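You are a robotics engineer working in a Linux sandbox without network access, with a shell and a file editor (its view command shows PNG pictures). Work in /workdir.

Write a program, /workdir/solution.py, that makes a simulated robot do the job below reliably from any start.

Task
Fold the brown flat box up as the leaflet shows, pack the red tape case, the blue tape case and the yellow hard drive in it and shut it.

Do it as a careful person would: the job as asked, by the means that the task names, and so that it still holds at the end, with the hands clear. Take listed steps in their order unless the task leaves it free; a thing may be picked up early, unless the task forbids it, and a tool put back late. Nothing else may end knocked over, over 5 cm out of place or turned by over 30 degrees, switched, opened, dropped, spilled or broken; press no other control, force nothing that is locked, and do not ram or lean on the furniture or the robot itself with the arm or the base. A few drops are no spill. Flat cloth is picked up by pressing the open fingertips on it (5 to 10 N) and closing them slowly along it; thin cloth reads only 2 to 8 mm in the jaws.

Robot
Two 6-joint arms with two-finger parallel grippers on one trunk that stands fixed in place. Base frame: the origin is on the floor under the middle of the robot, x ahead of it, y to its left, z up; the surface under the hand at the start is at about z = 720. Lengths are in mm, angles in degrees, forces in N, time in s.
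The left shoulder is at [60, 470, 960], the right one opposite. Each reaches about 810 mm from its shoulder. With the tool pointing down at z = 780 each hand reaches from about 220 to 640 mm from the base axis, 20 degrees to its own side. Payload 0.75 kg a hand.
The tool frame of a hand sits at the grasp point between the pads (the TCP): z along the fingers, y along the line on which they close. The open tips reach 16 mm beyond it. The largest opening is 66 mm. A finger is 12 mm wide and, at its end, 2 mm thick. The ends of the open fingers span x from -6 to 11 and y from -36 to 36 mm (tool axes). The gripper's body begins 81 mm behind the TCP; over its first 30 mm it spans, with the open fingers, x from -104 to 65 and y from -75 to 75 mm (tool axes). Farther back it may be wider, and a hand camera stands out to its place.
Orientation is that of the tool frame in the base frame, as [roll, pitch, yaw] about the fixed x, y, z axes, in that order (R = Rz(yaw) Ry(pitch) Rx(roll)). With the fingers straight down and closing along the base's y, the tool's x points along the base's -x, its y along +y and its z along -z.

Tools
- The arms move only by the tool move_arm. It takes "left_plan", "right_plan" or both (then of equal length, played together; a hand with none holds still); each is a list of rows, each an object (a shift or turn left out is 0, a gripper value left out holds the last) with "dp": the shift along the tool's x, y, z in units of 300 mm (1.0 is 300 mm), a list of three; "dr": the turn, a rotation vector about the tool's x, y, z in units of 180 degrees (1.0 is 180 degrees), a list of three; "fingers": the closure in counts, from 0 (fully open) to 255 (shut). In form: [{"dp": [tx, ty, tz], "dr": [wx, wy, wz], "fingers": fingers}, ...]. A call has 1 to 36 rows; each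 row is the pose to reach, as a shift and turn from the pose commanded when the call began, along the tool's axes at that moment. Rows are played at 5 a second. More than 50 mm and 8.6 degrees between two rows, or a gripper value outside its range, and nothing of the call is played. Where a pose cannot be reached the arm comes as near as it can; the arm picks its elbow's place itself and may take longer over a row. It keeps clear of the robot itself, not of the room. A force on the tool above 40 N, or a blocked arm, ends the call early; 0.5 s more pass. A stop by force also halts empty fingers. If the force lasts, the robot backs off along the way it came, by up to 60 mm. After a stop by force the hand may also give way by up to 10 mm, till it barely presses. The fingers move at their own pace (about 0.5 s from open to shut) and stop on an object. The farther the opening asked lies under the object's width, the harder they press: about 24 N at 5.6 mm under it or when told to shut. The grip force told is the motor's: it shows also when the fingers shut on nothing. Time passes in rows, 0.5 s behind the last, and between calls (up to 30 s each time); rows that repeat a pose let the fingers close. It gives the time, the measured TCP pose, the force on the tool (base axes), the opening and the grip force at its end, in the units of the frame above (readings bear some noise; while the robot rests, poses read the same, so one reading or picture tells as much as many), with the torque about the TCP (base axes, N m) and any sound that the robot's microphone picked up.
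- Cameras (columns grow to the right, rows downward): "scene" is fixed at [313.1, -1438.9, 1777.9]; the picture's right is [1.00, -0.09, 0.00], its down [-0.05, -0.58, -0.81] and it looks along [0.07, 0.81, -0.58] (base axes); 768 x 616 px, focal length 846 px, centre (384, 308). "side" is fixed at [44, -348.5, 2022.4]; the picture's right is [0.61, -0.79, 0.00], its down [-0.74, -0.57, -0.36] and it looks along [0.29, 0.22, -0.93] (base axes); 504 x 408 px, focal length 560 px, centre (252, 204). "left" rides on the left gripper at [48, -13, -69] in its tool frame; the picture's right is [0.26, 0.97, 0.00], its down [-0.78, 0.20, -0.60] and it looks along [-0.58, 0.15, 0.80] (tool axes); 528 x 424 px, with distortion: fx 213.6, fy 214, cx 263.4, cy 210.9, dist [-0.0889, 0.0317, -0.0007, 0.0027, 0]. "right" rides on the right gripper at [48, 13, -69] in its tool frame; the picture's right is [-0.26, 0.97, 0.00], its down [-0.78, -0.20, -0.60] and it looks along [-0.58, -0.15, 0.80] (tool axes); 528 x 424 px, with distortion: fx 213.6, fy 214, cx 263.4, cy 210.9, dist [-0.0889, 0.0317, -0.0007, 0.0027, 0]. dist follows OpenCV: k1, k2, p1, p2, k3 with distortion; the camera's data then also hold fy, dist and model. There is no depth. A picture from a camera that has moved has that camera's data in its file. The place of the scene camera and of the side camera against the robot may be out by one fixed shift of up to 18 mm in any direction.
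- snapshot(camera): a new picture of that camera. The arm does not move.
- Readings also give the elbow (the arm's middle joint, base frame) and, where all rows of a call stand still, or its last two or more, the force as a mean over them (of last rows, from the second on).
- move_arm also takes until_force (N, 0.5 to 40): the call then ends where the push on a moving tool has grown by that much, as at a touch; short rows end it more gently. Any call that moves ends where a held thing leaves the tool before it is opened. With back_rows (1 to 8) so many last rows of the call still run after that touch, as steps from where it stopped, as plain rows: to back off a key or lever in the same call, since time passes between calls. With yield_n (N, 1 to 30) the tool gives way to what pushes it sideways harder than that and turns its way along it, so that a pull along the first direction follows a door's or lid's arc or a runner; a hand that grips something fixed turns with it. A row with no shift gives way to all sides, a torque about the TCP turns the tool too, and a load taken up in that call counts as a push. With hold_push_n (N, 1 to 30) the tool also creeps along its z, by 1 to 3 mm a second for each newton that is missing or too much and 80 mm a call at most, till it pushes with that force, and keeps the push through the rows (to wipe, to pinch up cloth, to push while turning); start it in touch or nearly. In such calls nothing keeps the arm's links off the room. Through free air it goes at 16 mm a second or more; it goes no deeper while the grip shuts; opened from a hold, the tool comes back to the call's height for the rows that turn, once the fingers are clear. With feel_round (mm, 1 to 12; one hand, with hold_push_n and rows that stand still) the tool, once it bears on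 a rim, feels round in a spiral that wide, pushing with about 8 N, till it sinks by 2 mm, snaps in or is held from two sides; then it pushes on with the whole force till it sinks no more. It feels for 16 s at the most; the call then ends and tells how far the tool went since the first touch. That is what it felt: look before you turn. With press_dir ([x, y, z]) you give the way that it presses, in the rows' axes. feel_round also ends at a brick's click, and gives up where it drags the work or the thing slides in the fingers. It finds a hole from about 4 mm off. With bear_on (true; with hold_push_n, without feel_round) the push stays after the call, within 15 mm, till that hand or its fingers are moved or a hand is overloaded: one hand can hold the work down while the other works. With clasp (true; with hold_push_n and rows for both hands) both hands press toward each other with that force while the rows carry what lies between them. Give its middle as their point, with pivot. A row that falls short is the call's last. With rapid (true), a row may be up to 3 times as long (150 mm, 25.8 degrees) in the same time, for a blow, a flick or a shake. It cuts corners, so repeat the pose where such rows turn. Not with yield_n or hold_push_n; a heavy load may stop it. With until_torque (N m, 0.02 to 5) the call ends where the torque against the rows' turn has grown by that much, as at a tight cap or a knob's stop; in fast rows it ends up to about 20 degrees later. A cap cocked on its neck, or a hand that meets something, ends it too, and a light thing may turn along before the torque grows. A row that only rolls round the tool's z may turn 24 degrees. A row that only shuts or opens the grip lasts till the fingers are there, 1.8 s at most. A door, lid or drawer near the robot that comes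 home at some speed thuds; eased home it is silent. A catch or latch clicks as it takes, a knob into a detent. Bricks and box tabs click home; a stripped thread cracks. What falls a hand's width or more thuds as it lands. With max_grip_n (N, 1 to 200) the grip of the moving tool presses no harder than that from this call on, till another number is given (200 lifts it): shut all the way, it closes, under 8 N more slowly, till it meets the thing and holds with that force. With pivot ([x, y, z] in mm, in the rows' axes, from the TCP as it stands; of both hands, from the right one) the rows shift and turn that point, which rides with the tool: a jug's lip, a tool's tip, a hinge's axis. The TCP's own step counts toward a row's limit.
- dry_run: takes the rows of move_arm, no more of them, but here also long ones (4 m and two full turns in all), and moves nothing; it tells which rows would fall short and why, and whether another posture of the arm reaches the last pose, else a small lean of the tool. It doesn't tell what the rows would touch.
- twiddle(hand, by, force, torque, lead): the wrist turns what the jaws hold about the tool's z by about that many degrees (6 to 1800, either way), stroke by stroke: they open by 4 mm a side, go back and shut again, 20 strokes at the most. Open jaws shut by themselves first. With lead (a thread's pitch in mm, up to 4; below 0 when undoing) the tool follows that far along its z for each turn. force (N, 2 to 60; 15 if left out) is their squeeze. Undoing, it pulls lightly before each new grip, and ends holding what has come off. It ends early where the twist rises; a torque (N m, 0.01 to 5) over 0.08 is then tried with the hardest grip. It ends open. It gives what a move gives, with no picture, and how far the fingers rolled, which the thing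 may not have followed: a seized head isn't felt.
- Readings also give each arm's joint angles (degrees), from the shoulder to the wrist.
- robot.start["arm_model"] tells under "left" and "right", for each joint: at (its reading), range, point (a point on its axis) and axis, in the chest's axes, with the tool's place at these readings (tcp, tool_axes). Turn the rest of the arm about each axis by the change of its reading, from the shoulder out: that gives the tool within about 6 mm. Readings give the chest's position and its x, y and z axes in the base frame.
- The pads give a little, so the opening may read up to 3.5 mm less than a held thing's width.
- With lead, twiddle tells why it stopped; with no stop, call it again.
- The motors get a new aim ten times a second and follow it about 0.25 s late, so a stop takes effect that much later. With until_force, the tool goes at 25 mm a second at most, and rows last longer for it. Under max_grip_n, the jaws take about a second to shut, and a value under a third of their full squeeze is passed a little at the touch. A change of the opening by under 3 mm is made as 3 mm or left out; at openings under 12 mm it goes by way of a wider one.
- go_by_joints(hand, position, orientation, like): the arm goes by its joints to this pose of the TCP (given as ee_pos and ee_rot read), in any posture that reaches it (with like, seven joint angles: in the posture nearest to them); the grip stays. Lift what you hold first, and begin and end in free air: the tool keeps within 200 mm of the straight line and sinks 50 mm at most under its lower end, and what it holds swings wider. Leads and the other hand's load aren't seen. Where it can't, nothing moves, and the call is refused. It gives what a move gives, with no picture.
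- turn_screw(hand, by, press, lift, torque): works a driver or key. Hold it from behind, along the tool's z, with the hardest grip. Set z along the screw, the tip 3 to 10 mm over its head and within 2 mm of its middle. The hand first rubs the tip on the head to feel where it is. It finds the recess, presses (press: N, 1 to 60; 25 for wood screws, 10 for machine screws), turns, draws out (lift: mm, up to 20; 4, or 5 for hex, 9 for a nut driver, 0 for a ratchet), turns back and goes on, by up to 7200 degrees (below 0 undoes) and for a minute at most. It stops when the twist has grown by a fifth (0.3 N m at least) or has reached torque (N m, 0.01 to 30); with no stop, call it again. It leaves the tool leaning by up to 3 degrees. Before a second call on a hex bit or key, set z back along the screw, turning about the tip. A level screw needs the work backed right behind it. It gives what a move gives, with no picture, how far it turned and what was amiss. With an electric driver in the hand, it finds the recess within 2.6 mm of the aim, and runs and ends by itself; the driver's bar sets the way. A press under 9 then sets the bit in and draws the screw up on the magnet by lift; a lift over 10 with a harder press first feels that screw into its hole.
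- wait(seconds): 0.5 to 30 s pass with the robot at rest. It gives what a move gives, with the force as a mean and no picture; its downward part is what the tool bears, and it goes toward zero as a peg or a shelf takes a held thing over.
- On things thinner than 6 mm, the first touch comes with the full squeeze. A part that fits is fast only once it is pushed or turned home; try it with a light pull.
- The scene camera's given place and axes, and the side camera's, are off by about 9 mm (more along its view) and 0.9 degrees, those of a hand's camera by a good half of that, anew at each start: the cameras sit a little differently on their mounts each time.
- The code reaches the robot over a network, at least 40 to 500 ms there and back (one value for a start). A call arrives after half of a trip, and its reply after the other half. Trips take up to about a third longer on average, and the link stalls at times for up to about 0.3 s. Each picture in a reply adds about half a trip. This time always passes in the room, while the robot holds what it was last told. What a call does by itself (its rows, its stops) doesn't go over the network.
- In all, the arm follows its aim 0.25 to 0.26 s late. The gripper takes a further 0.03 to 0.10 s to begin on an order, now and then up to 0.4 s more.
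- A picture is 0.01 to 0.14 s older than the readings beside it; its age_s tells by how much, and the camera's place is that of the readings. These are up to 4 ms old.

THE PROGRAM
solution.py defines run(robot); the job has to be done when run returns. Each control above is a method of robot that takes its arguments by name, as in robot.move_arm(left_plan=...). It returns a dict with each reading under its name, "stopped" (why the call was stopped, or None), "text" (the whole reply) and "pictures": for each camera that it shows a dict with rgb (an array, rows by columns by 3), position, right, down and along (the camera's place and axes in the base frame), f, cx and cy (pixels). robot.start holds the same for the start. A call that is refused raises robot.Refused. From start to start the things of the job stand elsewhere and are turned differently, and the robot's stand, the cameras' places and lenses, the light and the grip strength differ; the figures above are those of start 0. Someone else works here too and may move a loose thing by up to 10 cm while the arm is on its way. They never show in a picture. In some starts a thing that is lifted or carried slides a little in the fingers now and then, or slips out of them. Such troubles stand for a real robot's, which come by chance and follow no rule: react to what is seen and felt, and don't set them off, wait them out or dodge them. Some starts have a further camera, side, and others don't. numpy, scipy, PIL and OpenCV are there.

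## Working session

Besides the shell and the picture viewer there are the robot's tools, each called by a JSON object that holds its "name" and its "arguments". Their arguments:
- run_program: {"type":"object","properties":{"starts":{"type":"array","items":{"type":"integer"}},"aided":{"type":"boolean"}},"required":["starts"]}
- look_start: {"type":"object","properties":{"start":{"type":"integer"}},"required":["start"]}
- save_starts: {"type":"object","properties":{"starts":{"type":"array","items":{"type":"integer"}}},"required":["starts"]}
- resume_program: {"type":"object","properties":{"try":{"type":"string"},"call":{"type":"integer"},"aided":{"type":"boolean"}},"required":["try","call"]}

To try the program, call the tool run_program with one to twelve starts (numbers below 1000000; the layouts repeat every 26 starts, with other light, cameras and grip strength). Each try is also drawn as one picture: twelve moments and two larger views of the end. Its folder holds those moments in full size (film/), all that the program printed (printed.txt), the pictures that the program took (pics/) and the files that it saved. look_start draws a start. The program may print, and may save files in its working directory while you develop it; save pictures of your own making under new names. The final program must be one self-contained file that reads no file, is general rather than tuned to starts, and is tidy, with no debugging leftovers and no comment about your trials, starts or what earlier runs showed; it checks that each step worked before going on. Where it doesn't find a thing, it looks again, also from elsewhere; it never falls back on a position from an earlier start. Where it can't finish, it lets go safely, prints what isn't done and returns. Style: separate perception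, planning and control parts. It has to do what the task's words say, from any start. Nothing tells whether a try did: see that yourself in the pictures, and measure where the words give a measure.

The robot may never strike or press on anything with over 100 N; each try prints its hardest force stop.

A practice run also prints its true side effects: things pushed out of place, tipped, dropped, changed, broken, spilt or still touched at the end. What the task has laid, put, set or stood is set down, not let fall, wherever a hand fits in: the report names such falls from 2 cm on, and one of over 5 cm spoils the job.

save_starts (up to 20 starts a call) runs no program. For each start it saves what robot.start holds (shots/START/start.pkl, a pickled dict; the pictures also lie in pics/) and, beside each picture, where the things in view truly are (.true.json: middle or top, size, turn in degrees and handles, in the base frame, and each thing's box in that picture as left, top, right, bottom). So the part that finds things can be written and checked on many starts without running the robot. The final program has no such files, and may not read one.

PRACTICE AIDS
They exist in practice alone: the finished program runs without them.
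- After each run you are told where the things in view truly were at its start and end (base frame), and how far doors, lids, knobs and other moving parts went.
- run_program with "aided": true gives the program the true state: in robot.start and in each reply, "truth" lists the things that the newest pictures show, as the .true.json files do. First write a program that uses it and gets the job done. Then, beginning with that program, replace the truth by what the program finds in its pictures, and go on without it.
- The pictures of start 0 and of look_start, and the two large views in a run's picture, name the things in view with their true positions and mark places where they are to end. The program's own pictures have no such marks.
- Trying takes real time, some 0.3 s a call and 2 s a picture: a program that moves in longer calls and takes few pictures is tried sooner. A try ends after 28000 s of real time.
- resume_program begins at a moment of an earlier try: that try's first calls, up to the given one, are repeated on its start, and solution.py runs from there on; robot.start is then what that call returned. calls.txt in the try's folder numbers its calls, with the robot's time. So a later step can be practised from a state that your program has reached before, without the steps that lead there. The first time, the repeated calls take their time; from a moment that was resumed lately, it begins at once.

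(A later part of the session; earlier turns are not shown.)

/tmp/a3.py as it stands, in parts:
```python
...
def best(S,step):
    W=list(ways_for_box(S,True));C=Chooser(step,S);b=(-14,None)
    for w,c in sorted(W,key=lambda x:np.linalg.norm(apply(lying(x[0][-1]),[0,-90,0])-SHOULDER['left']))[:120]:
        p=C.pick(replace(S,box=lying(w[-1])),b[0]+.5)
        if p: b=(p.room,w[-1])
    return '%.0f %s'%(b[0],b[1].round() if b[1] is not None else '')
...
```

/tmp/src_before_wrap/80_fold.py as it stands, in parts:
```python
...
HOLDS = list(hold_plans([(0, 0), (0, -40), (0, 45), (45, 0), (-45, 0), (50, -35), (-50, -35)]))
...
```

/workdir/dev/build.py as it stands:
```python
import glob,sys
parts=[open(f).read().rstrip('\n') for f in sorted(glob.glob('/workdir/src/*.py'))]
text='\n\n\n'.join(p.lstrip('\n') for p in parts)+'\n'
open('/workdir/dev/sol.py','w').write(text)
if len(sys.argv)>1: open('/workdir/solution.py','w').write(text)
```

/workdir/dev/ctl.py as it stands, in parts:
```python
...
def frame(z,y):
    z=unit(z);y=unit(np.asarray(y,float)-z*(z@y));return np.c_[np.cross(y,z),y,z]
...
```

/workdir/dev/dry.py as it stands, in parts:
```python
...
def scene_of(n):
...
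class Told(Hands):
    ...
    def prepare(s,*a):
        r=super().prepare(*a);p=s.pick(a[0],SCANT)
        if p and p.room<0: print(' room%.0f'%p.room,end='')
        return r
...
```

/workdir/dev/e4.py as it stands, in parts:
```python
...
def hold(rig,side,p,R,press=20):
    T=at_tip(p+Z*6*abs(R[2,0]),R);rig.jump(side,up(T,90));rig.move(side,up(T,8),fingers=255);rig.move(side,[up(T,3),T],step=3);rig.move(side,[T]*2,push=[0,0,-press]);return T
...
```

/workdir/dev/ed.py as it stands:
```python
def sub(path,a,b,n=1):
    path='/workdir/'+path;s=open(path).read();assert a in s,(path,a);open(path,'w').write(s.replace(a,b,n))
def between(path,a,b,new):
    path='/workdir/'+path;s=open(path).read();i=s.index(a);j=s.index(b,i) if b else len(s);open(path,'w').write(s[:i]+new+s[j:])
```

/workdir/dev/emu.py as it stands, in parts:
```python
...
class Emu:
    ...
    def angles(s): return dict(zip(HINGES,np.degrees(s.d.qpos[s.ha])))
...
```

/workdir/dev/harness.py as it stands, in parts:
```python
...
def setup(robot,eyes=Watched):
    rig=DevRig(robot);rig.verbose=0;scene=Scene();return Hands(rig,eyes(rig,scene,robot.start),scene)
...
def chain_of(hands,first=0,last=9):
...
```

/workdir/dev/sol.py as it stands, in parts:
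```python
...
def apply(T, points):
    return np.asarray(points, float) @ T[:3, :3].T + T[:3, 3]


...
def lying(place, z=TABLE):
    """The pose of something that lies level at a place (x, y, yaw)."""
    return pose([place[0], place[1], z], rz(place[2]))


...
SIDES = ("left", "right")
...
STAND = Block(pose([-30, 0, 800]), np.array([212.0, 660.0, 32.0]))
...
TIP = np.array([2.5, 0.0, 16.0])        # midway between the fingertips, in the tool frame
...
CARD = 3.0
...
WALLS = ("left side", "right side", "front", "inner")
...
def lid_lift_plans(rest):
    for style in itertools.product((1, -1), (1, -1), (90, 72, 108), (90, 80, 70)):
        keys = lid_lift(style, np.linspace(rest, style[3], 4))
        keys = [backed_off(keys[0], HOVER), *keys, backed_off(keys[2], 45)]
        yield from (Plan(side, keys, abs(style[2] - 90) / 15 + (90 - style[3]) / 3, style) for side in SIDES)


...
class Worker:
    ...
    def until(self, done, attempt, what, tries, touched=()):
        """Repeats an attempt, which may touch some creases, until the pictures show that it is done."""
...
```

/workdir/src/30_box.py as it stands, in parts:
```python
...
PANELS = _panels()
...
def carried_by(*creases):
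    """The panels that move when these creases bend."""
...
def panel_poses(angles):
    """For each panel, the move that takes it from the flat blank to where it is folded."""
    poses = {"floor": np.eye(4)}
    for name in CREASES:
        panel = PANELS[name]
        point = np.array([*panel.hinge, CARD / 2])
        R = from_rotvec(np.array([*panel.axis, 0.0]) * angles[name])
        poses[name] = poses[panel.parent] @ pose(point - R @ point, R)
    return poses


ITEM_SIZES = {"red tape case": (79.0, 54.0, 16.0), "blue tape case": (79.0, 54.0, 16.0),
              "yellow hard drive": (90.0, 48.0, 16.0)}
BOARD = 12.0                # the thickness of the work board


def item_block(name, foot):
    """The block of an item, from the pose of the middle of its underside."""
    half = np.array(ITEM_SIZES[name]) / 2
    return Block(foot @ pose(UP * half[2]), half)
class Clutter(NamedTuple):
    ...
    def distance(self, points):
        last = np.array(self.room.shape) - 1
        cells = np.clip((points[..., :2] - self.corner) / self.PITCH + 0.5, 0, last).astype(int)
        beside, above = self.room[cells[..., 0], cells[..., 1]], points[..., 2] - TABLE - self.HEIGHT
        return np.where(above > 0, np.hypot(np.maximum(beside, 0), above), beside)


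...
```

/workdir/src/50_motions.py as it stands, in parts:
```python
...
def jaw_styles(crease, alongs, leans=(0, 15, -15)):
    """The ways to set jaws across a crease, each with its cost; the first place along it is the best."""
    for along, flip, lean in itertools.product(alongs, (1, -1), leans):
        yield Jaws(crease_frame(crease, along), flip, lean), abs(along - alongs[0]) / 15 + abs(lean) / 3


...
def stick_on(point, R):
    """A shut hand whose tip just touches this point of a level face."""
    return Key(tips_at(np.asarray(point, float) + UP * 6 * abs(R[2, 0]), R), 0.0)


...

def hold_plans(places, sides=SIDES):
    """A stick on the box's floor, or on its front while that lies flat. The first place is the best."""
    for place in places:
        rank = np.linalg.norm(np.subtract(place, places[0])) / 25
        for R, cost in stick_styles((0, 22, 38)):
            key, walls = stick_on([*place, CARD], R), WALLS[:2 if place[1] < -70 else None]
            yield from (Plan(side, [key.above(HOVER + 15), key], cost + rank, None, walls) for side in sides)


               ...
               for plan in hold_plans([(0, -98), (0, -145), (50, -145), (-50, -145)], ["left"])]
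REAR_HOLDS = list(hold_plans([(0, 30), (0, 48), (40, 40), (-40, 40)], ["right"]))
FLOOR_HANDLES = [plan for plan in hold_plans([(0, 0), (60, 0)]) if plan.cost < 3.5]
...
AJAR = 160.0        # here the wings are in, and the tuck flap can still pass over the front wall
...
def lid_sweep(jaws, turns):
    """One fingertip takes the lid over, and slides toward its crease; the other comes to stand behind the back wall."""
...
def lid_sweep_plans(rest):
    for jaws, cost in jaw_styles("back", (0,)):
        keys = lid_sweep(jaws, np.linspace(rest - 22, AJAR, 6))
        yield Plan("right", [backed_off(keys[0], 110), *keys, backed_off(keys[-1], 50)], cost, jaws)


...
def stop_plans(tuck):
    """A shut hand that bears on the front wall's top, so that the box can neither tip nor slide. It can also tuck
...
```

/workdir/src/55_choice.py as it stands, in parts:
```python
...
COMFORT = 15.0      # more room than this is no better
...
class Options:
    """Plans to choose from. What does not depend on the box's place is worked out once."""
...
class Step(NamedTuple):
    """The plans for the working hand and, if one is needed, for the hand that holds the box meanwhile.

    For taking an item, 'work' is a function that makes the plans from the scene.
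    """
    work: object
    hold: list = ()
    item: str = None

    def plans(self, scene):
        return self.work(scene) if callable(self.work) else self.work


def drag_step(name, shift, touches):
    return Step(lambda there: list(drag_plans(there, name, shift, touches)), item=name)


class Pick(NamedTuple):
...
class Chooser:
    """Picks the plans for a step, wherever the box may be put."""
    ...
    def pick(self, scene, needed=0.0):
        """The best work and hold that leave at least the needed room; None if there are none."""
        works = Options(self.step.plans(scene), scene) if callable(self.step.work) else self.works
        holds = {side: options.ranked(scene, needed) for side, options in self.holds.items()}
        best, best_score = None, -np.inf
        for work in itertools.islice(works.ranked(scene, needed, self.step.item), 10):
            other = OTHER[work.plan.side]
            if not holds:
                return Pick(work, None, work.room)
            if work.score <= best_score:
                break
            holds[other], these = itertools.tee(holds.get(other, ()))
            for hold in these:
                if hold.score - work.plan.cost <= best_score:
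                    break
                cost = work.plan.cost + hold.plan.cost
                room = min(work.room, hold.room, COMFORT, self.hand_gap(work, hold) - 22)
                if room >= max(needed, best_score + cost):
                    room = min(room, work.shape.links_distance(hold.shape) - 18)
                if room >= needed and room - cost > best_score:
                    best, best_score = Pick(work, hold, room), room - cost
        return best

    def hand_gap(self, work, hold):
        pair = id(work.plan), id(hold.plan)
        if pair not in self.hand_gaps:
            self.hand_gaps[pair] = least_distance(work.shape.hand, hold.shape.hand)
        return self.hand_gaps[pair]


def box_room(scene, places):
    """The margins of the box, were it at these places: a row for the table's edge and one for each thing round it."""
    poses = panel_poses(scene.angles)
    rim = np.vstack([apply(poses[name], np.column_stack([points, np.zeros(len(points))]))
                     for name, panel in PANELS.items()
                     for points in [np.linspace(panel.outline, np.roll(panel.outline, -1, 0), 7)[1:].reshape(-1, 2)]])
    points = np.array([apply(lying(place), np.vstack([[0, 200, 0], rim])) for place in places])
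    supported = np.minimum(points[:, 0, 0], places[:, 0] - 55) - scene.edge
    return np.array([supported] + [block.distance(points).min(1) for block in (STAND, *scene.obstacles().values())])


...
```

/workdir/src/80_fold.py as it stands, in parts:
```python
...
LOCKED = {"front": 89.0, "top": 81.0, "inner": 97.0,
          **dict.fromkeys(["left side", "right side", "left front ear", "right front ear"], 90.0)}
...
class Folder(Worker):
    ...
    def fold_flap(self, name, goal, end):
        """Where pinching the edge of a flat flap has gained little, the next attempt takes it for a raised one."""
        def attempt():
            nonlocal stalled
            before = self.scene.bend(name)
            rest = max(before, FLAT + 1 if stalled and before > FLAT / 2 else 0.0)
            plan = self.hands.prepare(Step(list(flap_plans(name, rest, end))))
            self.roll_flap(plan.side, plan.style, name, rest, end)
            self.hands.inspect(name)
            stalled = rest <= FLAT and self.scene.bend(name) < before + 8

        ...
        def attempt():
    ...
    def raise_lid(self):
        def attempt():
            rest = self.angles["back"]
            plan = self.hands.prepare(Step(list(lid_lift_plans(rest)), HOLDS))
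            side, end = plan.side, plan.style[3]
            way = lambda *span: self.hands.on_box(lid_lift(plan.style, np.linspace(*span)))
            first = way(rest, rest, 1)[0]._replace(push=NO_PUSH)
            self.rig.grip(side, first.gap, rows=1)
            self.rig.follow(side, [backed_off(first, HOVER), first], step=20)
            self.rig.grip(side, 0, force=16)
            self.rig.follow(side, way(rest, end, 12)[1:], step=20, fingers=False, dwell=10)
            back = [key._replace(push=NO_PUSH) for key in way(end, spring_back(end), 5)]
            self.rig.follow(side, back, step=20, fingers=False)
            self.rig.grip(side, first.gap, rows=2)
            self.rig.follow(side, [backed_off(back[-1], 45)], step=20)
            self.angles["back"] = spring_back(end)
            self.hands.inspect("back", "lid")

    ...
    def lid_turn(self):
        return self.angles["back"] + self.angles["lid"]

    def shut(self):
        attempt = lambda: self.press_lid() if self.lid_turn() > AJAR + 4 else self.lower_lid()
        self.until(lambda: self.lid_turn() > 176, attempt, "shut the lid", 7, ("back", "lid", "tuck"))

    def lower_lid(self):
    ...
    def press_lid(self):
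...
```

```bash
cd /workdir/dev; export OMP_NUM_THREADS=1 OPENBLAS_NUM_THREADS=1; cat > /tmp/e1.py <<'E'
from ed import *
sub('src/30_box.py','''    return poses


ITEM_SIZES''','''    return poses


def rim(angles, names=PANELS):
    """Points along the edges of some panels, in the box's frame."""
    poses = panel_poses(angles)
    edges = lambda outline: np.linspace(outline, np.roll(outline, -1, 0), 7)[1:].reshape(-1, 2)
    return np.vstack([apply(poses[name], np.pad(edges(PANELS[name].outline), [(0, 0), (0, 1)])) for name in names])


ITEM_SIZES''')
between('src/55_choice.py','''    poses = panel_poses(scene.angles)
    rim = np.vstack''','''    supported = ''','''    outline = np.vstack([[0, 200, 0], rim(scene.angles)])
    points = np.array([apply(lying(place), outline) for place in places])
''')
sub('src/55_choice.py','''    For taking an item, 'work' is a function that makes the plans from the scene.
    """
    work: object
    hold: list = ()
    item: str = None

    def plans(self, scene):
        return self.work(scene) if callable(self.work) else self.work
''','''    For taking an item, 'work' is a function that makes the plans from the scene. 'swept' holds points of the
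    box's frame that panels pass on their way up; they must not lie under the robot's stand.
    """
    work: object
    hold: list = ()
    item: str = None
    swept: np.ndarray = np.zeros((0, 3))

    def plans(self, scene):
        return self.work(scene) if callable(self.work) else self.work

    def headroom(self, scene):
        return STAND.distance(apply(scene.box, self.swept)).min(initial=np.inf) - 8


def lid_lift_step(angles):
    turns = np.linspace(angles["back"], 90, 16)
    swept = np.vstack([rim({**angles, "back": turn}, carried_by("back")) for turn in turns])
    return Step(list(lid_lift_plans(angles["back"])), HOLDS, swept=swept)
''')
sub('src/55_choice.py','''        works = Options(self.step.plans(scene), scene) if callable''','''        if (headroom := self.step.headroom(scene)) < needed:
            return None
        works = Options(self.step.plans(scene), scene) if callable''')
sub('src/55_choice.py','return Pick(work, None, work.room)','return Pick(work, None, min(work.room, headroom))')
sub('src/55_choice.py','room = min(work.room, hold.room, COMFORT, self.hand_gap(work, hold) - 22)','room = min(work.room, hold.room, headroom, COMFORT, self.hand_gap(work, hold) - 22)')
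sub('src/80_fold.py','plan = self.hands.prepare(Step(list(lid_lift_plans(rest)), HOLDS))','plan = self.hands.prepare(lid_lift_step(self.angles))')
E
PYTHONPATH=.:$PYTHONPATH python3 /tmp/e1.py; cat ed.py; python3 build.py; grep -n "def box_room" -A9 ../src/55_choice.py; cat dry.py; cat dryreal.py
```

```text
def sub(path,a,b,n=1):
    path='/workdir/'+path;s=open(path).read();assert a in s,(path,a);open(path,'w').write(s.replace(a,b,n))
def between(path,a,b,new):
    path='/workdir/'+path;s=open(path).read();i=s.index(a);j=s.index(b,i) if b else len(s);open(path,'w').write(s[:i]+new+s[j:])
163:def box_room(scene, places):
164-    """The margins of the box, were it at these places: a row for the table's edge and one for each thing round it."""
165-    outline = np.vstack([[0, 200, 0], rim(scene.angles)])
166-    points = np.array([apply(lying(place), outline) for place in places])
167-    supported = np.minimum(points[:, 0, 0], places[:, 0] - 55) - scene.edge
168-    return np.array([supported] + [block.distance(points).min(1) for block in (STAND, *scene.obstacles().values())])
169-
170-
171-def ways_for_box(scene, turning):
172-    """The ways along which the box can be slid, each a list of places, with its cost; the cheapest comes first."""
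"""kinematic dry run of the whole job on the 26 layouts"""
from pv import *
import os,multiprocessing as mp,io,contextlib
def scene_of(n):
    f='/workdir/shots/%d/scene.pkl'%n
    if not os.path.exists(f):
        E=start_eyes(n);E.find_blank();T=layout(n);b=T['brown flat box'];B=lying([*b['centre'][:2],b['yaw']])
        D=B@inv(E.scene.box);cam=E.calibration.camera;E.calibration.camera=lambda k,q:D@cam(k,q);E.scene.box=B
        L=E.scene.bystanders['leaflet'];E.survey=[s for s in E.survey if s.name!='left'];E.map_table();S=E.scene;S.bystanders['leaflet']=L._replace(pose=D@L.pose)
        C=S.bystanders['clutter'];w=T.get('small work board') or T['blue tape case'];W=Block(lying([*w['centre'][:2],w['yaw']],726),np.array([71,131,6.]))
        ij=np.indices(C.room.shape).transpose(1,2,0)*C.PITCH+C.corner;P=np.dstack([ij,np.full(C.room.shape,726)])
        taken=(W.distance(P)<0)|((C.room<=0)&(apply(inv(B),P)[...,1]>250)&(P[...,0]>330))
        S.bystanders['clutter']=Clutter(C.corner,cv2.distanceTransform(1-taken.astype('u1'),cv2.DIST_L2,5)*C.PITCH)
        for k in ITEM_SIZES:
            if k in T: S.items[k]=lying([*T[k]['centre'][:2],T[k]['yaw']],732)
        pickle.dump(S,open(f,'wb'))
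    S=pickle.load(open(f,'rb'));S.worked=set();S.fast=set();S.edge={2:246,5:251,19:243,17:243,18:250,21:212,25:243,15:200,20:200,6:201}.get(n,195)
    w=layout(n)['small work board'];C=S.bystanders['clutter'];ij=np.indices(C.room.shape).transpose(1,2,0)*C.PITCH+C.corner
    S.bystanders['clutter']=Clutter(C.corner,cv2.distanceTransform(1-((C.room<=0)&(ij[...,1]<-200)).astype('u1'),cv2.DIST_L2,5)*C.PITCH)
    S.bystanders['board']=Block(lying([*w['centre'][:2],w['yaw']],726),np.array([74,134,6.]));return S
class Ideal:
    class Refused(Exception): pass
    def __init__(s,n):
        s.q={k:joints_for(k,PARK[k]) for k in SIDES};s.cmd={k:PARK[k] for k in SIDES};s.gap={k:66. for k in SIDES};s.t=0;s.start=s.reply();s.thing=lambda:0
    def reply(s):
        r={'stopped':None,'text':'','t':s.t}
        for k in SIDES:
            q=s.q[k]+droop(k,s.q[k])[0];T=tool_pose(k,q);r.update({k+'_ee_pos':T[:3,3],k+'_ee_rot':Rotation.from_matrix(T[:3,:3]).as_euler('xyz',degrees=True),k+'_joint angles':np.insert(q,2,0),k+'_contact_force':[0,0,0],k+'_finger_gap':s.gap[k]})
        return r
    def move_arm(s,left_plan=None,right_plan=None,**kw):
        for k,rows in (('left',left_plan),('right',right_plan)):
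            T0=s.cmd[k]
            for r in rows or ():
                s.cmd[k]=T0@pose(np.array(r['dp'])*300,from_rotvec(np.array(r['dr'])*180));q=joints_for(k,s.cmd[k],s.q[k])
                if q is None or (q<JOINT_RANGE[:,0]-1).any() or (q>JOINT_RANGE[:,1]+1.5).any(): print('  command out of range',k,q)
                else: s.q[k]=q
                s.gap[k]=66*(1-r['fingers']/255)
                if s.gap[k]<1:
                    f=sys._getframe()
                    while f:
                        if f.f_code.co_name=='lift_flat_flap': s.gap[k]=f.f_locals['length']+5
                        if f.f_code.co_name=='bring' and 'way' in f.f_locals: s.gap[k]=ITEM_SIZES[f.f_locals['name']][1]
                        f=f.f_back
        s.t+=.2*len(left_plan or right_plan)+.8;r=s.reply();r['text']='heard: click, click';return r
    def go_by_joints(s,hand,position,orientation,like):
        s.q[hand]=np.delete(like,2);s.cmd[hand]=tool_pose(hand,s.q[hand]);s.t+=2.5;return s.reply()
    def wait(s,seconds): s.t+=seconds;return s.reply()
class Blind:
    def __init__(s,scene): s.scene=scene
    def views_of(s,p): return []
    def check_box(s,v): return True
    def study_box(s,v,touched,wide=False):
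        A=s.scene.angles
        for n in touched:
            if A[n]>80 and n.endswith(('side','wing')): A[n]=94
            if n=='top' and 55<A[n]<80: A[n]=70
            if n=='back' and 25<A[n]<60: A[n]=28
            if n=='front' and len(touched)==3: A.update(LOCKED)
            if n.endswith('side') and A[n]>80: A.update({e:-40. for e in EARS if PANELS[e].parent==n})
        return True
    def place_item(s,name,v):
        S=s.scene;p=apply(inv(S.box),S.items[name][:3,3])
        if (np.abs(p[:2])<[100,75]).all():
            if name not in S.packed: S.packed.append(name)
            elif 'tape' in name: S.items[name]=S.box@lying([60*np.sign(p[0]),3,90],3)
        return True
class Told(Hands):
    def draw_board(s,goal): print(' BOARD',goal[:2].round(),end='');super().draw_board(goal)
    def prepare(s,*a):
        r=super().prepare(*a);p=s.pick(a[0],SCANT)
        if p and p.room<0: print(' room%.0f'%p.room,end='')
        return r
    def slide_box(s,side,key,way,press):
        print(' %s>%d,%d,%d'%(side[0],*way[-1][:2],way[-1][2]%360),end='');super().slide_box(side,key,way,press)
def dry(n,first=1,last=9,S=None,verbose=False):
    out=io.StringIO();t=time.time()
    with contextlib.redirect_stdout(sys.stdout if verbose else out):
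        S=S or scene_of(n);R=Ideal(n);hands=Told(Rig(R),Blind(S),S);ok=True
        for what,step in list(job(hands).items())[first:last]:
            print('\n '+what.split()[-1],end=':')
            try: step()
            except (Stuck,Mishap) as e: print('STOP',e);ok=False;pickle.dump(S,open('/tmp/stop%d.pkl'%n,'wb'));break
            except Exception: print(traceback.format_exc()[-500:]);ok=False;break
    lines=[l for l in out.getvalue().split('\n') if l.strip() and not l.endswith(':')]
    return '%2d %s sim %.0f cpu %.0f'%(n,'ok' if ok else 'FAIL',R.t,time.time()-t)+'|'.join(dict.fromkeys(lines))[:900]
if __name__=='__main__':
    for o in mp.Pool(2).imap(dry,[int(a) for a in sys.argv[1:]] or range(26)): print(o,flush=True)
"""dry run from really surveyed scenes: args RUN_startN ..."""
from dry import *
def one(run):
    H=pickle.load(open(f'/workdir/runs/{run}/s0.pkl','rb'));E=H.eyes;E.__class__=Eyes;S=E.scene;old=dict(S.items);S.items.clear();S.bystanders.clear();E.map_table()
    for n in ITEM_SIZES:
        if n not in S.items: S.items[n]=old[n]
    return run+' '+dry(0,S=S)
if __name__=='__main__':
    for o in mp.Pool(2).imap(one,sys.argv[1:]): print(o,flush=True)
```

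```bash
cd /workdir/runs; python3 - <<'E'
import cv2,numpy as np,glob
ims=[]
for s in (104,117,118,123,126,128,113,106,108):
    im=cv2.imread(f'075_start{s}/film.png')[600:,:640]; im=cv2.resize(im,None,fx=0.8,fy=0.8); cv2.putText(im,str(s),(5,20),0,0.7,(0,255,0),2); ims.append(im)
cv2.imwrite('/tmp/m2.png',np.vstack([np.hstack(ims[i:i+3]) for i in range(0,9,3)]))
ims=[]
for s in (104,117,118,123,126,128,113,106,108):
    f=sorted(glob.glob(f'075_start{s}/film/*.png'))[-1]; im=cv2.imread(f); im=cv2.resize(im,(512,410)); cv2.putText(im,str(s),(5,20),0,0.7,(0,255,0),2); ims.append(im)
cv2.imwrite('/tmp/m1.png',np.vstack([np.hstack(ims[i:i+3]) for i in range(0,9,3)]))
E
```

```text
(no output)
```

View /tmp/m1.png

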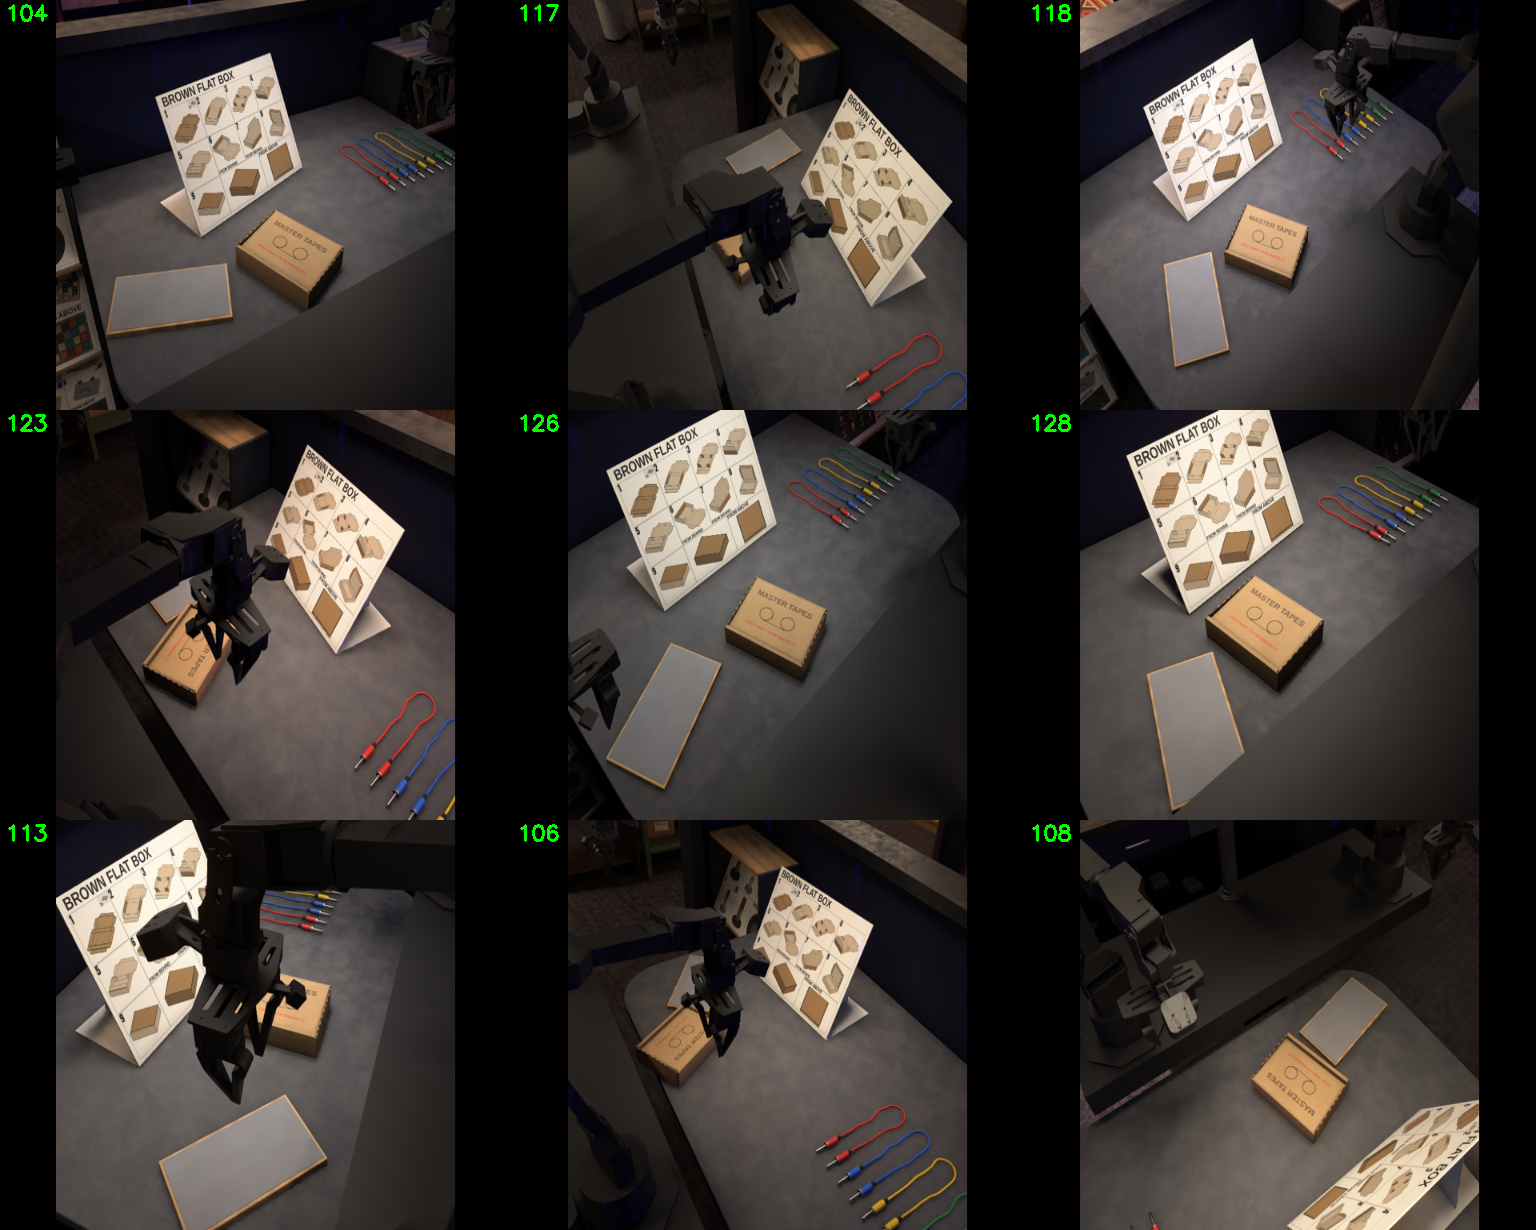

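```bash
cd /workdir/dev; export OMP_NUM_THREADS=1 OPENBLAS_NUM_THREADS=1; cat > /tmp/e1.py <<'E'
from ed import *
sub('src/50_motions.py','''def hold_plans(places, sides=SIDES):
    """A stick on the box's floor, or on its front while that lies flat. The first place is the best."""''','''def hold_plans(places, sides=SIDES, height=CARD):
    """A stick on the box's floor or on what lies there, or on the flat front. The first place is the best."""''')
sub('src/50_motions.py','stick_on([*place, CARD], R), WALLS','stick_on([*place, height], R), WALLS')
sub('src/50_motions.py','''REAR_HOLDS = ''','''PACKED_HOLDS = list(hold_plans([(0, 0), (0, -25), (55, 0), (-55, 0)], height=CARD + 16))
REAR_HOLDS = ''')
between('src/55_choice.py','def lid_lift_step','\n\ndef drag_step','''def lid_lift_step(scene):
    rest = scene.angles["back"]
    swept = np.vstack([rim({**scene.angles, "back": turn}, carried_by("back")) for turn in np.linspace(rest, 90, 16)])
    return Step(list(lid_lift_plans(rest)), PACKED_HOLDS if scene.packed else HOLDS, swept=swept)
''')
sub('src/80_fold.py','lid_lift_step(self.angles)','lid_lift_step(self.scene)')
sub('src/80_fold.py','''        attempt = lambda: self.press_lid() if self.lid_turn() > AJAR + 4 else self.lower_lid()
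        self.until(''','''        def attempt():
            if self.lid_turn() > AJAR + 4:
                return self.press_lid()
            if self.angles["back"] < 21:
                self.raise_lid()
            self.lower_lid()

        self.until(''')
E
PYTHONPATH=.:$PYTHONPATH python3 /tmp/e1.py; python3 build.py; cat > /tmp/c3.py <<'E'
from dry import *
S=scene_of(25);S.angles.update(LOCKED);S.angles.update({'left wing':92,'right wing':92,'tuck':55,'left back ear':88,'right back ear':88})
for rest in (10,14,18,21,24,28):
    S.angles['back']=rest;S.box=lying([400,-40,175])
    p=Chooser(Step(list(lid_sweep_plans(rest)),list(stop_plans(55))),S).pick(S,-50)
    k=lid_sweep(next(jaw_styles('back',(0,)))[0],[rest-22])[0]
    print(rest,p and round(p.room,1),apply(k.pose,TIP).round())
E
PYTHONPATH=.:$PYTHONPATH python3 /tmp/c3.py; (time timeout 560 python3 dry.py 25 2 5 17 18 19 6 21 15 20 4 0) 2>&1 | cut -c1-260
```

```text
10 -25.4 [  0. 221. -31.]
14 6.0 [  0. 223. -21.]
18 6.0 [  0. 224. -10.]
21 6.0 [  0. 225.  -3.]
24 6.0 [  0. 225.   5.]
28 6.0 [  0. 224.  15.]
25 ok sim 985 cpu 64 in: r>388,-138,183| wall: r>404,-133,142| flaps: r>449,-133,166| ears: r>371,-75,198 r>386,-75,199
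 2 ok sim 1008 cpu 56 up: r>422,-210,188| in: r>381,-196,172| wall: r>394,-133,140| flaps: r>454,-133,164| ears: r>390,-90,188| box: r>345,-60,212
 5 ok sim 976 cpu 101 in: r>465,-227,162 r>375,-182,170| wall: r>388,-149,146| flaps: r>418,-149,178| ears: r>366,-121,194
17 ok sim 999 cpu 116 up: r>415,-77,182 r>404,-77,166| in: r>394,-74,182| wall: r>394,-74,205 r>369,-54,189| ears: r>359,-61,189
18 ok sim 997 cpu 53 in: r>382,-201,172| wall: r>395,-138,140| flaps: r>455,-138,164| ears: r>362,-94,204 r>377,-94,187
19 ok sim 1040 cpu 75 up: r>428,-260,191| in: r>369,-217,167 r>384,-202,167 r>369,-187,175| wall: r>323,-124,167| flaps: r>353,-124,199| box: r>344,-116,191
 6 ok sim 1016 cpu 50 in: r>415,-162,179 r>385,-207,179| wall: r>384,-143,139| flaps: r>444,-143,171| ears: r>395,-99,195
21 ok sim 974 cpu 22 up: r>389,-145,184| wall: r>380,-68,184| flaps: r>380,-68,192
15 ok sim 1039 cpu 37 up: r>432,-176,173| in: r>362,-189,173| wall: r>360,-156,141| flaps: r>405,-156,181| ears: r>324,-113,197 r>354,-98,181| box: r>324,-83,181 r>339,-83,181
20 ok sim 972 cpu 41 up: l>394,-31,165| in: r>388,-29,181| wall: l>357,-25,157 r>357,4,149| flaps: l>402,4,181
 4 ok sim 1079 cpu 55 in: r>396,-207,174 r>396,-222,174| wall: BOARD [301. 175.] r>350,-158,134| flaps: r>425,-158,174| ears: r>330,-99,190| box: r>330,-144,190 BOARD [301.  90.] r>345,-144,182
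 0 ok sim 1026 cpu 60 in: r>438,-184,179 r>393,-214,171| wall: r>361,-151,139| flaps: r>436,-151,171| ears: r>358,-137,163| wall: r>358,-122,171| box: r>328,-92,187

real	6m19.068s
user	11m41.753s
sys	0m21.111s
```

```bash
cd /workdir/dev; sed -i 's/if self.angles\["back"\] < 21:/if self.angles["back"] < 23:/' ../src/80_fold.py; python3 build.py; cat > /workdir/dev/stub.py <<'E'
import sys
sys.path.insert(0,'/workdir/dev')
from harness import *
@guard
def run(robot):
    hands=setup(robot);hands.rig.verbose=70;hands.rig.other=True
    chain_of(hands)
E
cp stub.py ../solution.py; df -h /workdir | tail -1
```

```text
/dev/vda        252G   19G   64G  23% /
```

{"name": "run_program", "arguments": {"starts": [129,131,133,136,137,138,140,141,142,145], "aided": true}}

```text
start 129: the program ran to its end; ended at 1209 s after 869 calls; force stops 0; side effects: none; picture: runs/076_start129/film.png
truly, at the start (base frame, mm): brown flat box middle [446.0, -188.0, 721.0], turned 159.0 degrees; red tape case middle [452.0, 130.0, 740.0], turned -91.0 degrees; brown flat box inside top [446.0, -189.0, 723.0], turned 159.0 degrees; blue tape case middle [367.0, 132.0, 740.0], turned -91.0 degrees; yellow hard drive middle [282.0, 133.0, 740.0], turned -91.0 degrees; brown flat box back wall middle [411.0, -280.0, 721.0], turned to -0.0 degrees (shut 90.0, open 0.0); brown flat box left back ear middle [527.0, -323.0, 721.0], turned to 0.0 degrees (shut 90.0, open 0.0); brown flat box left side middle [562.0, -232.0, 721.0], turned to 0.0 degrees (shut 90.0, open 0.0); brown flat box lid middle [378.0, -366.0, 721.0], turned to 0.0 degrees (shut 90.0, open 0.0); brown flat box left lid wing middle [483.0, -409.0, 721.0], turned to 0.0 degrees (shut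 90.0, open 0.0); brown flat box right back ear middle [297.0, -235.0, 721.0], turned to 0.0 degrees (shut 90.0, open 0.0); brown flat box right side middle [331.0, -144.0, 721.0], turned to 0.0 degrees (shut 90.0, open 0.0); brown flat box front wall middle [481.0, -96.0, 721.0], turned to -0.0 degrees (shut 90.0, open 0.0); brown flat box right lid wing middle [271.0, -329.0, 721.0], turned to 0.0 degrees (shut 90.0, open 0.0); brown flat box wall top middle [490.0, -73.0, 721.0], turned to -0.0 degrees (shut 90.0, open 0.0); brown flat box left front ear middle [597.0, -138.0, 721.0], turned to -0.0 degrees (shut 90.0, open 0.0)
truly, at the end (base frame, mm): brown flat box middle [439.0, -69.0, 721.0], turned 165.0 degrees; brown flat box inside top [438.0, -70.0, 723.0], turned 165.0 degrees; red synthesiser plug middle [491.0, -514.0, 727.0], turned -90.0 degrees; red synthesiser plug middle [491.0, -556.0, 727.0], turned -90.0 degrees; brown flat box back wall middle [419.0, -144.0, 743.0], turned to 87.2 degrees (shut 90.0, open 0.0); brown flat box right back ear middle [345.0, -121.0, 743.0], turned to 89.3 degrees (shut 90.0, open 0.0); small work board middle [367.0, 132.0, 726.0], turned -91.0 degrees; blue synthesiser plug middle [491.0, -598.0, 727.0], turned -90.0 degrees; blue synthesiser plug middle [491.0, -640.0, 727.0], turned -90.0 degrees; brown flat box lid middle [437.0, -76.0, 761.0], turned to 95.4 degrees (shut 90.0, open 0.0); brown flat box right lid wing middle [345.0, -50.0, 745.0], turned to 94.3 degrees (shut 90.0, open 0.0); yellow synthesiser plug middle [491.0, -682.0, 727.0], turned -90.0 degrees; brown flat box right side middle [340.0, -43.0, 743.0], turned to 89.8 degrees (shut 90.0, open 0.0)
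truly, parts that move: brown flat box back wall turns from 90 (shut) to 0 (open) degrees: -0 at the start, -0.7 to 90.6 on the way, 87.2 at the end; brown flat box left back ear turns from 90 (shut) to 0 (open) degrees: 0 at the start, -78.9 to 165.9 on the way, 89.4 at the end; brown flat box left side turns from 90 (shut) to 0 (open) degrees: 0 at the start, 0 to 160.9 on the way, 90.8 at the end; brown flat box lid turns from 90 (shut) to 0 (open) degrees: 0 at the start, -0.8 to 95.5 on the way, 95.4 at the end; brown flat box left lid wing turns from 90 (shut) to 0 (open) degrees: 0 at the start, 0 to 161.8 on the way, 89.6 at the end; brown flat box right back ear turns from 90 (shut) to 0 (open) degrees: 0 at the start, -74.7 to 156.2 on the way, 89.3 at the end; brown flat box right side turns from 90 (shut) to 0 (open) degrees: 0 at the start, 0 to 159.4 on the way, 89.8 at the end; brown flat box front wall turns from 90 (shut) to 0 (open) degrees: -0 at the start, -0.3 to 90.6 on the way, 89.4 at the end

start 131: the program ran to its end; ended at 1528 s after 941 calls; force stops 0; side effects: none; picture: runs/076_start131/film.png
truly, at the start (base frame, mm): brown flat box middle [421.0, -96.0, 721.0], turned 174.0 degrees; red tape case middle [362.0, 358.0, 740.0], turned 25.0 degrees; brown flat box inside top [421.0, -98.0, 723.0], turned 174.0 degrees; blue tape case middle [398.0, 281.0, 740.0], turned 25.0 degrees; yellow hard drive middle [434.0, 204.0, 740.0], turned 25.0 degrees; small work board middle [398.0, 281.0, 726.0], turned 25.0 degrees; brown flat box right side middle [298.0, -84.0, 721.0], turned to 0.0 degrees (shut 90.0, open 0.0); brown flat box right back ear middle [289.0, -181.0, 721.0], turned to 0.0 degrees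 (shut 90.0, open 0.0); brown flat box back wall middle [411.0, -194.0, 721.0], turned to -0.0 degrees (shut 90.0, open 0.0); brown flat box right front ear middle [309.0, 16.0, 721.0], turned to -0.0 degrees (shut 90.0, open 0.0); brown flat box front wall middle [431.0, 2.0, 721.0], turned to -0.0 degrees (shut 90.0, open 0.0); brown flat box wall top middle [433.0, 27.0, 721.0], turned to -0.0 degrees (shut 90.0, open 0.0); brown flat box inner wall middle [436.0, 51.0, 721.0], turned to 0.0 degrees (shut 90.0, open 0.0); brown flat box right lid wing middle [289.0, -278.0, 721.0], turned to 0.0 degrees (shut 90.0, open 0.0); brown flat box lid middle [402.0, -286.0, 721.0], turned to 0.0 degrees (shut 90.0, open 0.0); brown flat box left side middle [543.0, -108.0, 721.0], turned to 0.0 degrees (shut 90.0, open 0.0)
truly, at the end (base frame, mm): brown flat box middle [332.0, -127.0, 722.0], turned -163.0 degrees; red tape case middle [362.0, 358.0, 740.0], turned 25.0 degrees; brown flat box inside top [333.0, -129.0, 723.0], turned -163.0 degrees; blue tape case middle [398.0, 281.0, 740.0], turned 25.0 degrees; yellow hard drive middle [434.0, 204.0, 740.0], turned 25.0 degrees; brown flat box right lid wing middle [299.0, -341.0, 738.0], turned to 95.9 degrees (shut 90.0, open 0.0); brown flat box lid flap middle [415.0, -395.0, 722.0], turned to 0.3 degrees (shut 90.0, open 0.0); brown flat box lid middle [389.0, -310.0, 721.0], turned to 0.0 degrees (shut 90.0, open 0.0); brown flat box right back ear middle [282.0, -226.0, 742.0], turned to 74.8 degrees (shut 90.0, open 0.0); red synthesiser plug middle [440.0, -417.0, 727.0], turned -88.0 degrees; red synthesiser plug middle [441.0, -456.0, 727.0], turned -90.0 degrees; small work board middle [398.0, 281.0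, 726.0], turned 25.0 degrees; blue synthesiser plug middle [441.0, -498.0, 727.0], turned -90.0 degrees; brown flat box back wall middle [361.0, -221.0, 722.0], turned to -0.0 degrees (shut 90.0, open 0.0); brown flat box left lid wing middle [481.0, -284.0, 738.0], turned to 93.5 degrees (shut 90.0, open 0.0); blue synthesiser plug middle [441.0, -540.0, 727.0], turned -90.0 degrees
truly, parts that move: brown flat box right side turns from 90 (shut) to 0 (open) degrees: 0 at the start, 0 to 158.5 on the way, 91.6 at the end; brown flat box right back ear turns from 90 (shut) to 0 (open) degrees: 0 at the start, -71.5 to 134.8 on the way, 74.8 at the end; brown flat box back wall turns from 90 (shut) to 0 (open) degrees: -0 at the start, -0.5 to 0.4 on the way, -0 at the end; brown flat box right front ear turns from 90 (shut) to 0 (open) degrees: -0 at the start, -71.6 to 162.3 on the way, 89.6 at the end; brown flat box front wall turns from 90 (shut) to 0 (open) degrees: -0 at the start, -0.7 to 90.6 on the way, 89.4 at the end; brown flat box wall top turns from 90 (shut) to 0 (open) degrees: -0 at the start, -0.3 to 118.9 on the way, 82.7 at the end; brown flat box inner wall turns from 90 (shut) to 0 (open) degrees: 0 at the start, -1.3 to 108.6 on the way, 96.2 at the end; brown flat box right lid wing turns from 90 (shut) to 0 (open) degrees: 0 at the start, 0 to 161.9 on the way, 95.9 at the end

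start 133: the program ran to its end; ended at 1487 s after 1056 calls; force stops 0; side effects: none; picture: runs/076_start133/film.png
truly, at the start (base frame, mm): brown flat box middle [396.0, -86.0, 721.0], turned 165.0 degrees; red tape case middle [419.0, 315.0, 740.0], turned 68.0 degrees; brown flat box inside top [395.0, -87.0, 723.0], turned 165.0 degrees; blue tape case middle [498.0, 284.0, 740.0], turned 68.0 degrees; yellow hard drive middle [577.0, 252.0, 740.0], turned 68.0 degrees; small work board middle [498.0, 284.0, 726.0], turned 68.0 degrees; brown flat box right side middle [277.0, -55.0, 721.0], turned to 0.0 degrees (shut 90.0, open 0.0); brown flat box right front ear middle [302.0, 42.0, 721.0], turned to -0.0 degrees (shut 90.0, open 0.0); brown flat box right back ear middle [252.0, -149.0, 721.0], turned to 0.0 degrees (shut 90.0, open 0.0); brown flat box inner wall middle [433.0, 57.0, 721.0], turned to 0.0 degrees (shut 90.0, open 0.0); brown flat box front wall middle [421.0, 9.0, 721.0], turned to -0.0 degrees (shut 90.0, open 0.0); brown flat box wall top middle [427.0, 33.0, 721.0], turned to -0.0 degrees (shut 90.0, open 0.0); brown flat box back wall middle [371.0, -181.0, 721.0], turned to -0.0 degrees (shut 90.0, open 0.0); brown flat box right lid wing middle [237.0, -245.0, 721.0], turned to 0.0 degrees (shut 90.0, open 0.0); brown flat box left side middle [515.0, -117.0, 721.0], turned to 0.0 degrees (shut 90.0, open 0.0); brown flat box lid middle [347.0, -271.0, 721.0], turned to 0.0 degrees (shut 90.0, open 0.0)
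truly, at the end (base frame, mm): brown flat box middle [345.0, 33.0, 721.0], turned -162.0 degrees; red tape case middle [305.0, -14.0, 731.0], turned 107.0 degrees; brown flat box inside top [345.0, 31.0, 723.0], turned -162.0 degrees; blue tape case middle [408.0, 20.0, 731.0], turned 109.0 degrees; yellow hard drive middle [357.0, 5.0, 731.0], turned 108.0 degrees; red synthesiser plug middle [441.0, -414.0, 727.0], turned -90.0 degrees; red synthesiser plug middle [441.0, -456.0, 727.0], turned -90.0 degrees; blue synthesiser plug middle [441.0, -498.0, 727.0], turned -90.0 degrees; blue synthesiser plug middle [441.0, -540.0, 727.0], turned -90.0 degrees; small work board middle [498.0, 284.0, 726.0], turned 68.0 degrees; yellow synthesiser plug middle [441.0, -582.0, 727.0], turned -90.0 degrees; brown flat box wall top middle [322.0, 103.0, 765.0], turned to 86.0 degrees (shut 90.0, open 0.0); yellow synthesiser plug middle [441.0, -624.0, 727.0], turned -90.0 degrees; brown flat box front wall middle [321.0, 106.0, 743.0], turned to 89.3 degrees (shut 90.0, open 0.0); red synthesiser lead middle [580.0, -435.0, 723.0]; brown flat box inner wall middle [323.0, 99.0, 744.0], turned to 93.1 degrees (shut 90.0, open 0.0)
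truly, parts that move: brown flat box right side turns from 90 (shut) to 0 (open) degrees: 0 at the start, 0 to 160.3 on the way, 90.3 at the end; brown flat box right front ear turns from 90 (shut) to 0 (open) degrees: -0 at the start, -77.4 to 164.4 on the way, 89.6 at the end; brown flat box right back ear turns from 90 (shut) to 0 (open) degrees: 0 at the start, -77.3 to 164.1 on the way, 89.4 at the end; brown flat box inner wall turns from 90 (shut) to 0 (open) degrees: 0 at the start, -1.1 to 108.1 on the way, 93.1 at the end; brown flat box front wall turns from 90 (shut) to 0 (open) degrees: -0 at the start, -1.6 to 90.8 on the way, 89.3 at the end; brown flat box wall top turns from 90 (shut) to 0 (open) degrees: -0 at the start, -0 to 122.5 on the way, 86 at the end; brown flat box back wall turns from 90 (shut) to 0 (open) degrees: -0 at the start, -0.5 to 90.7 on the way, 87.2 at the end; brown flat box right lid wing turns from 90 (shut) to 0 (open) degrees: 0 at the start, 0 to 161.4 on the way, 89.5 at the end

start 136: the program ran to its end; ended at 1202 s after 858 calls; force stops 0; side effects: none; picture: runs/076_start136/film.png
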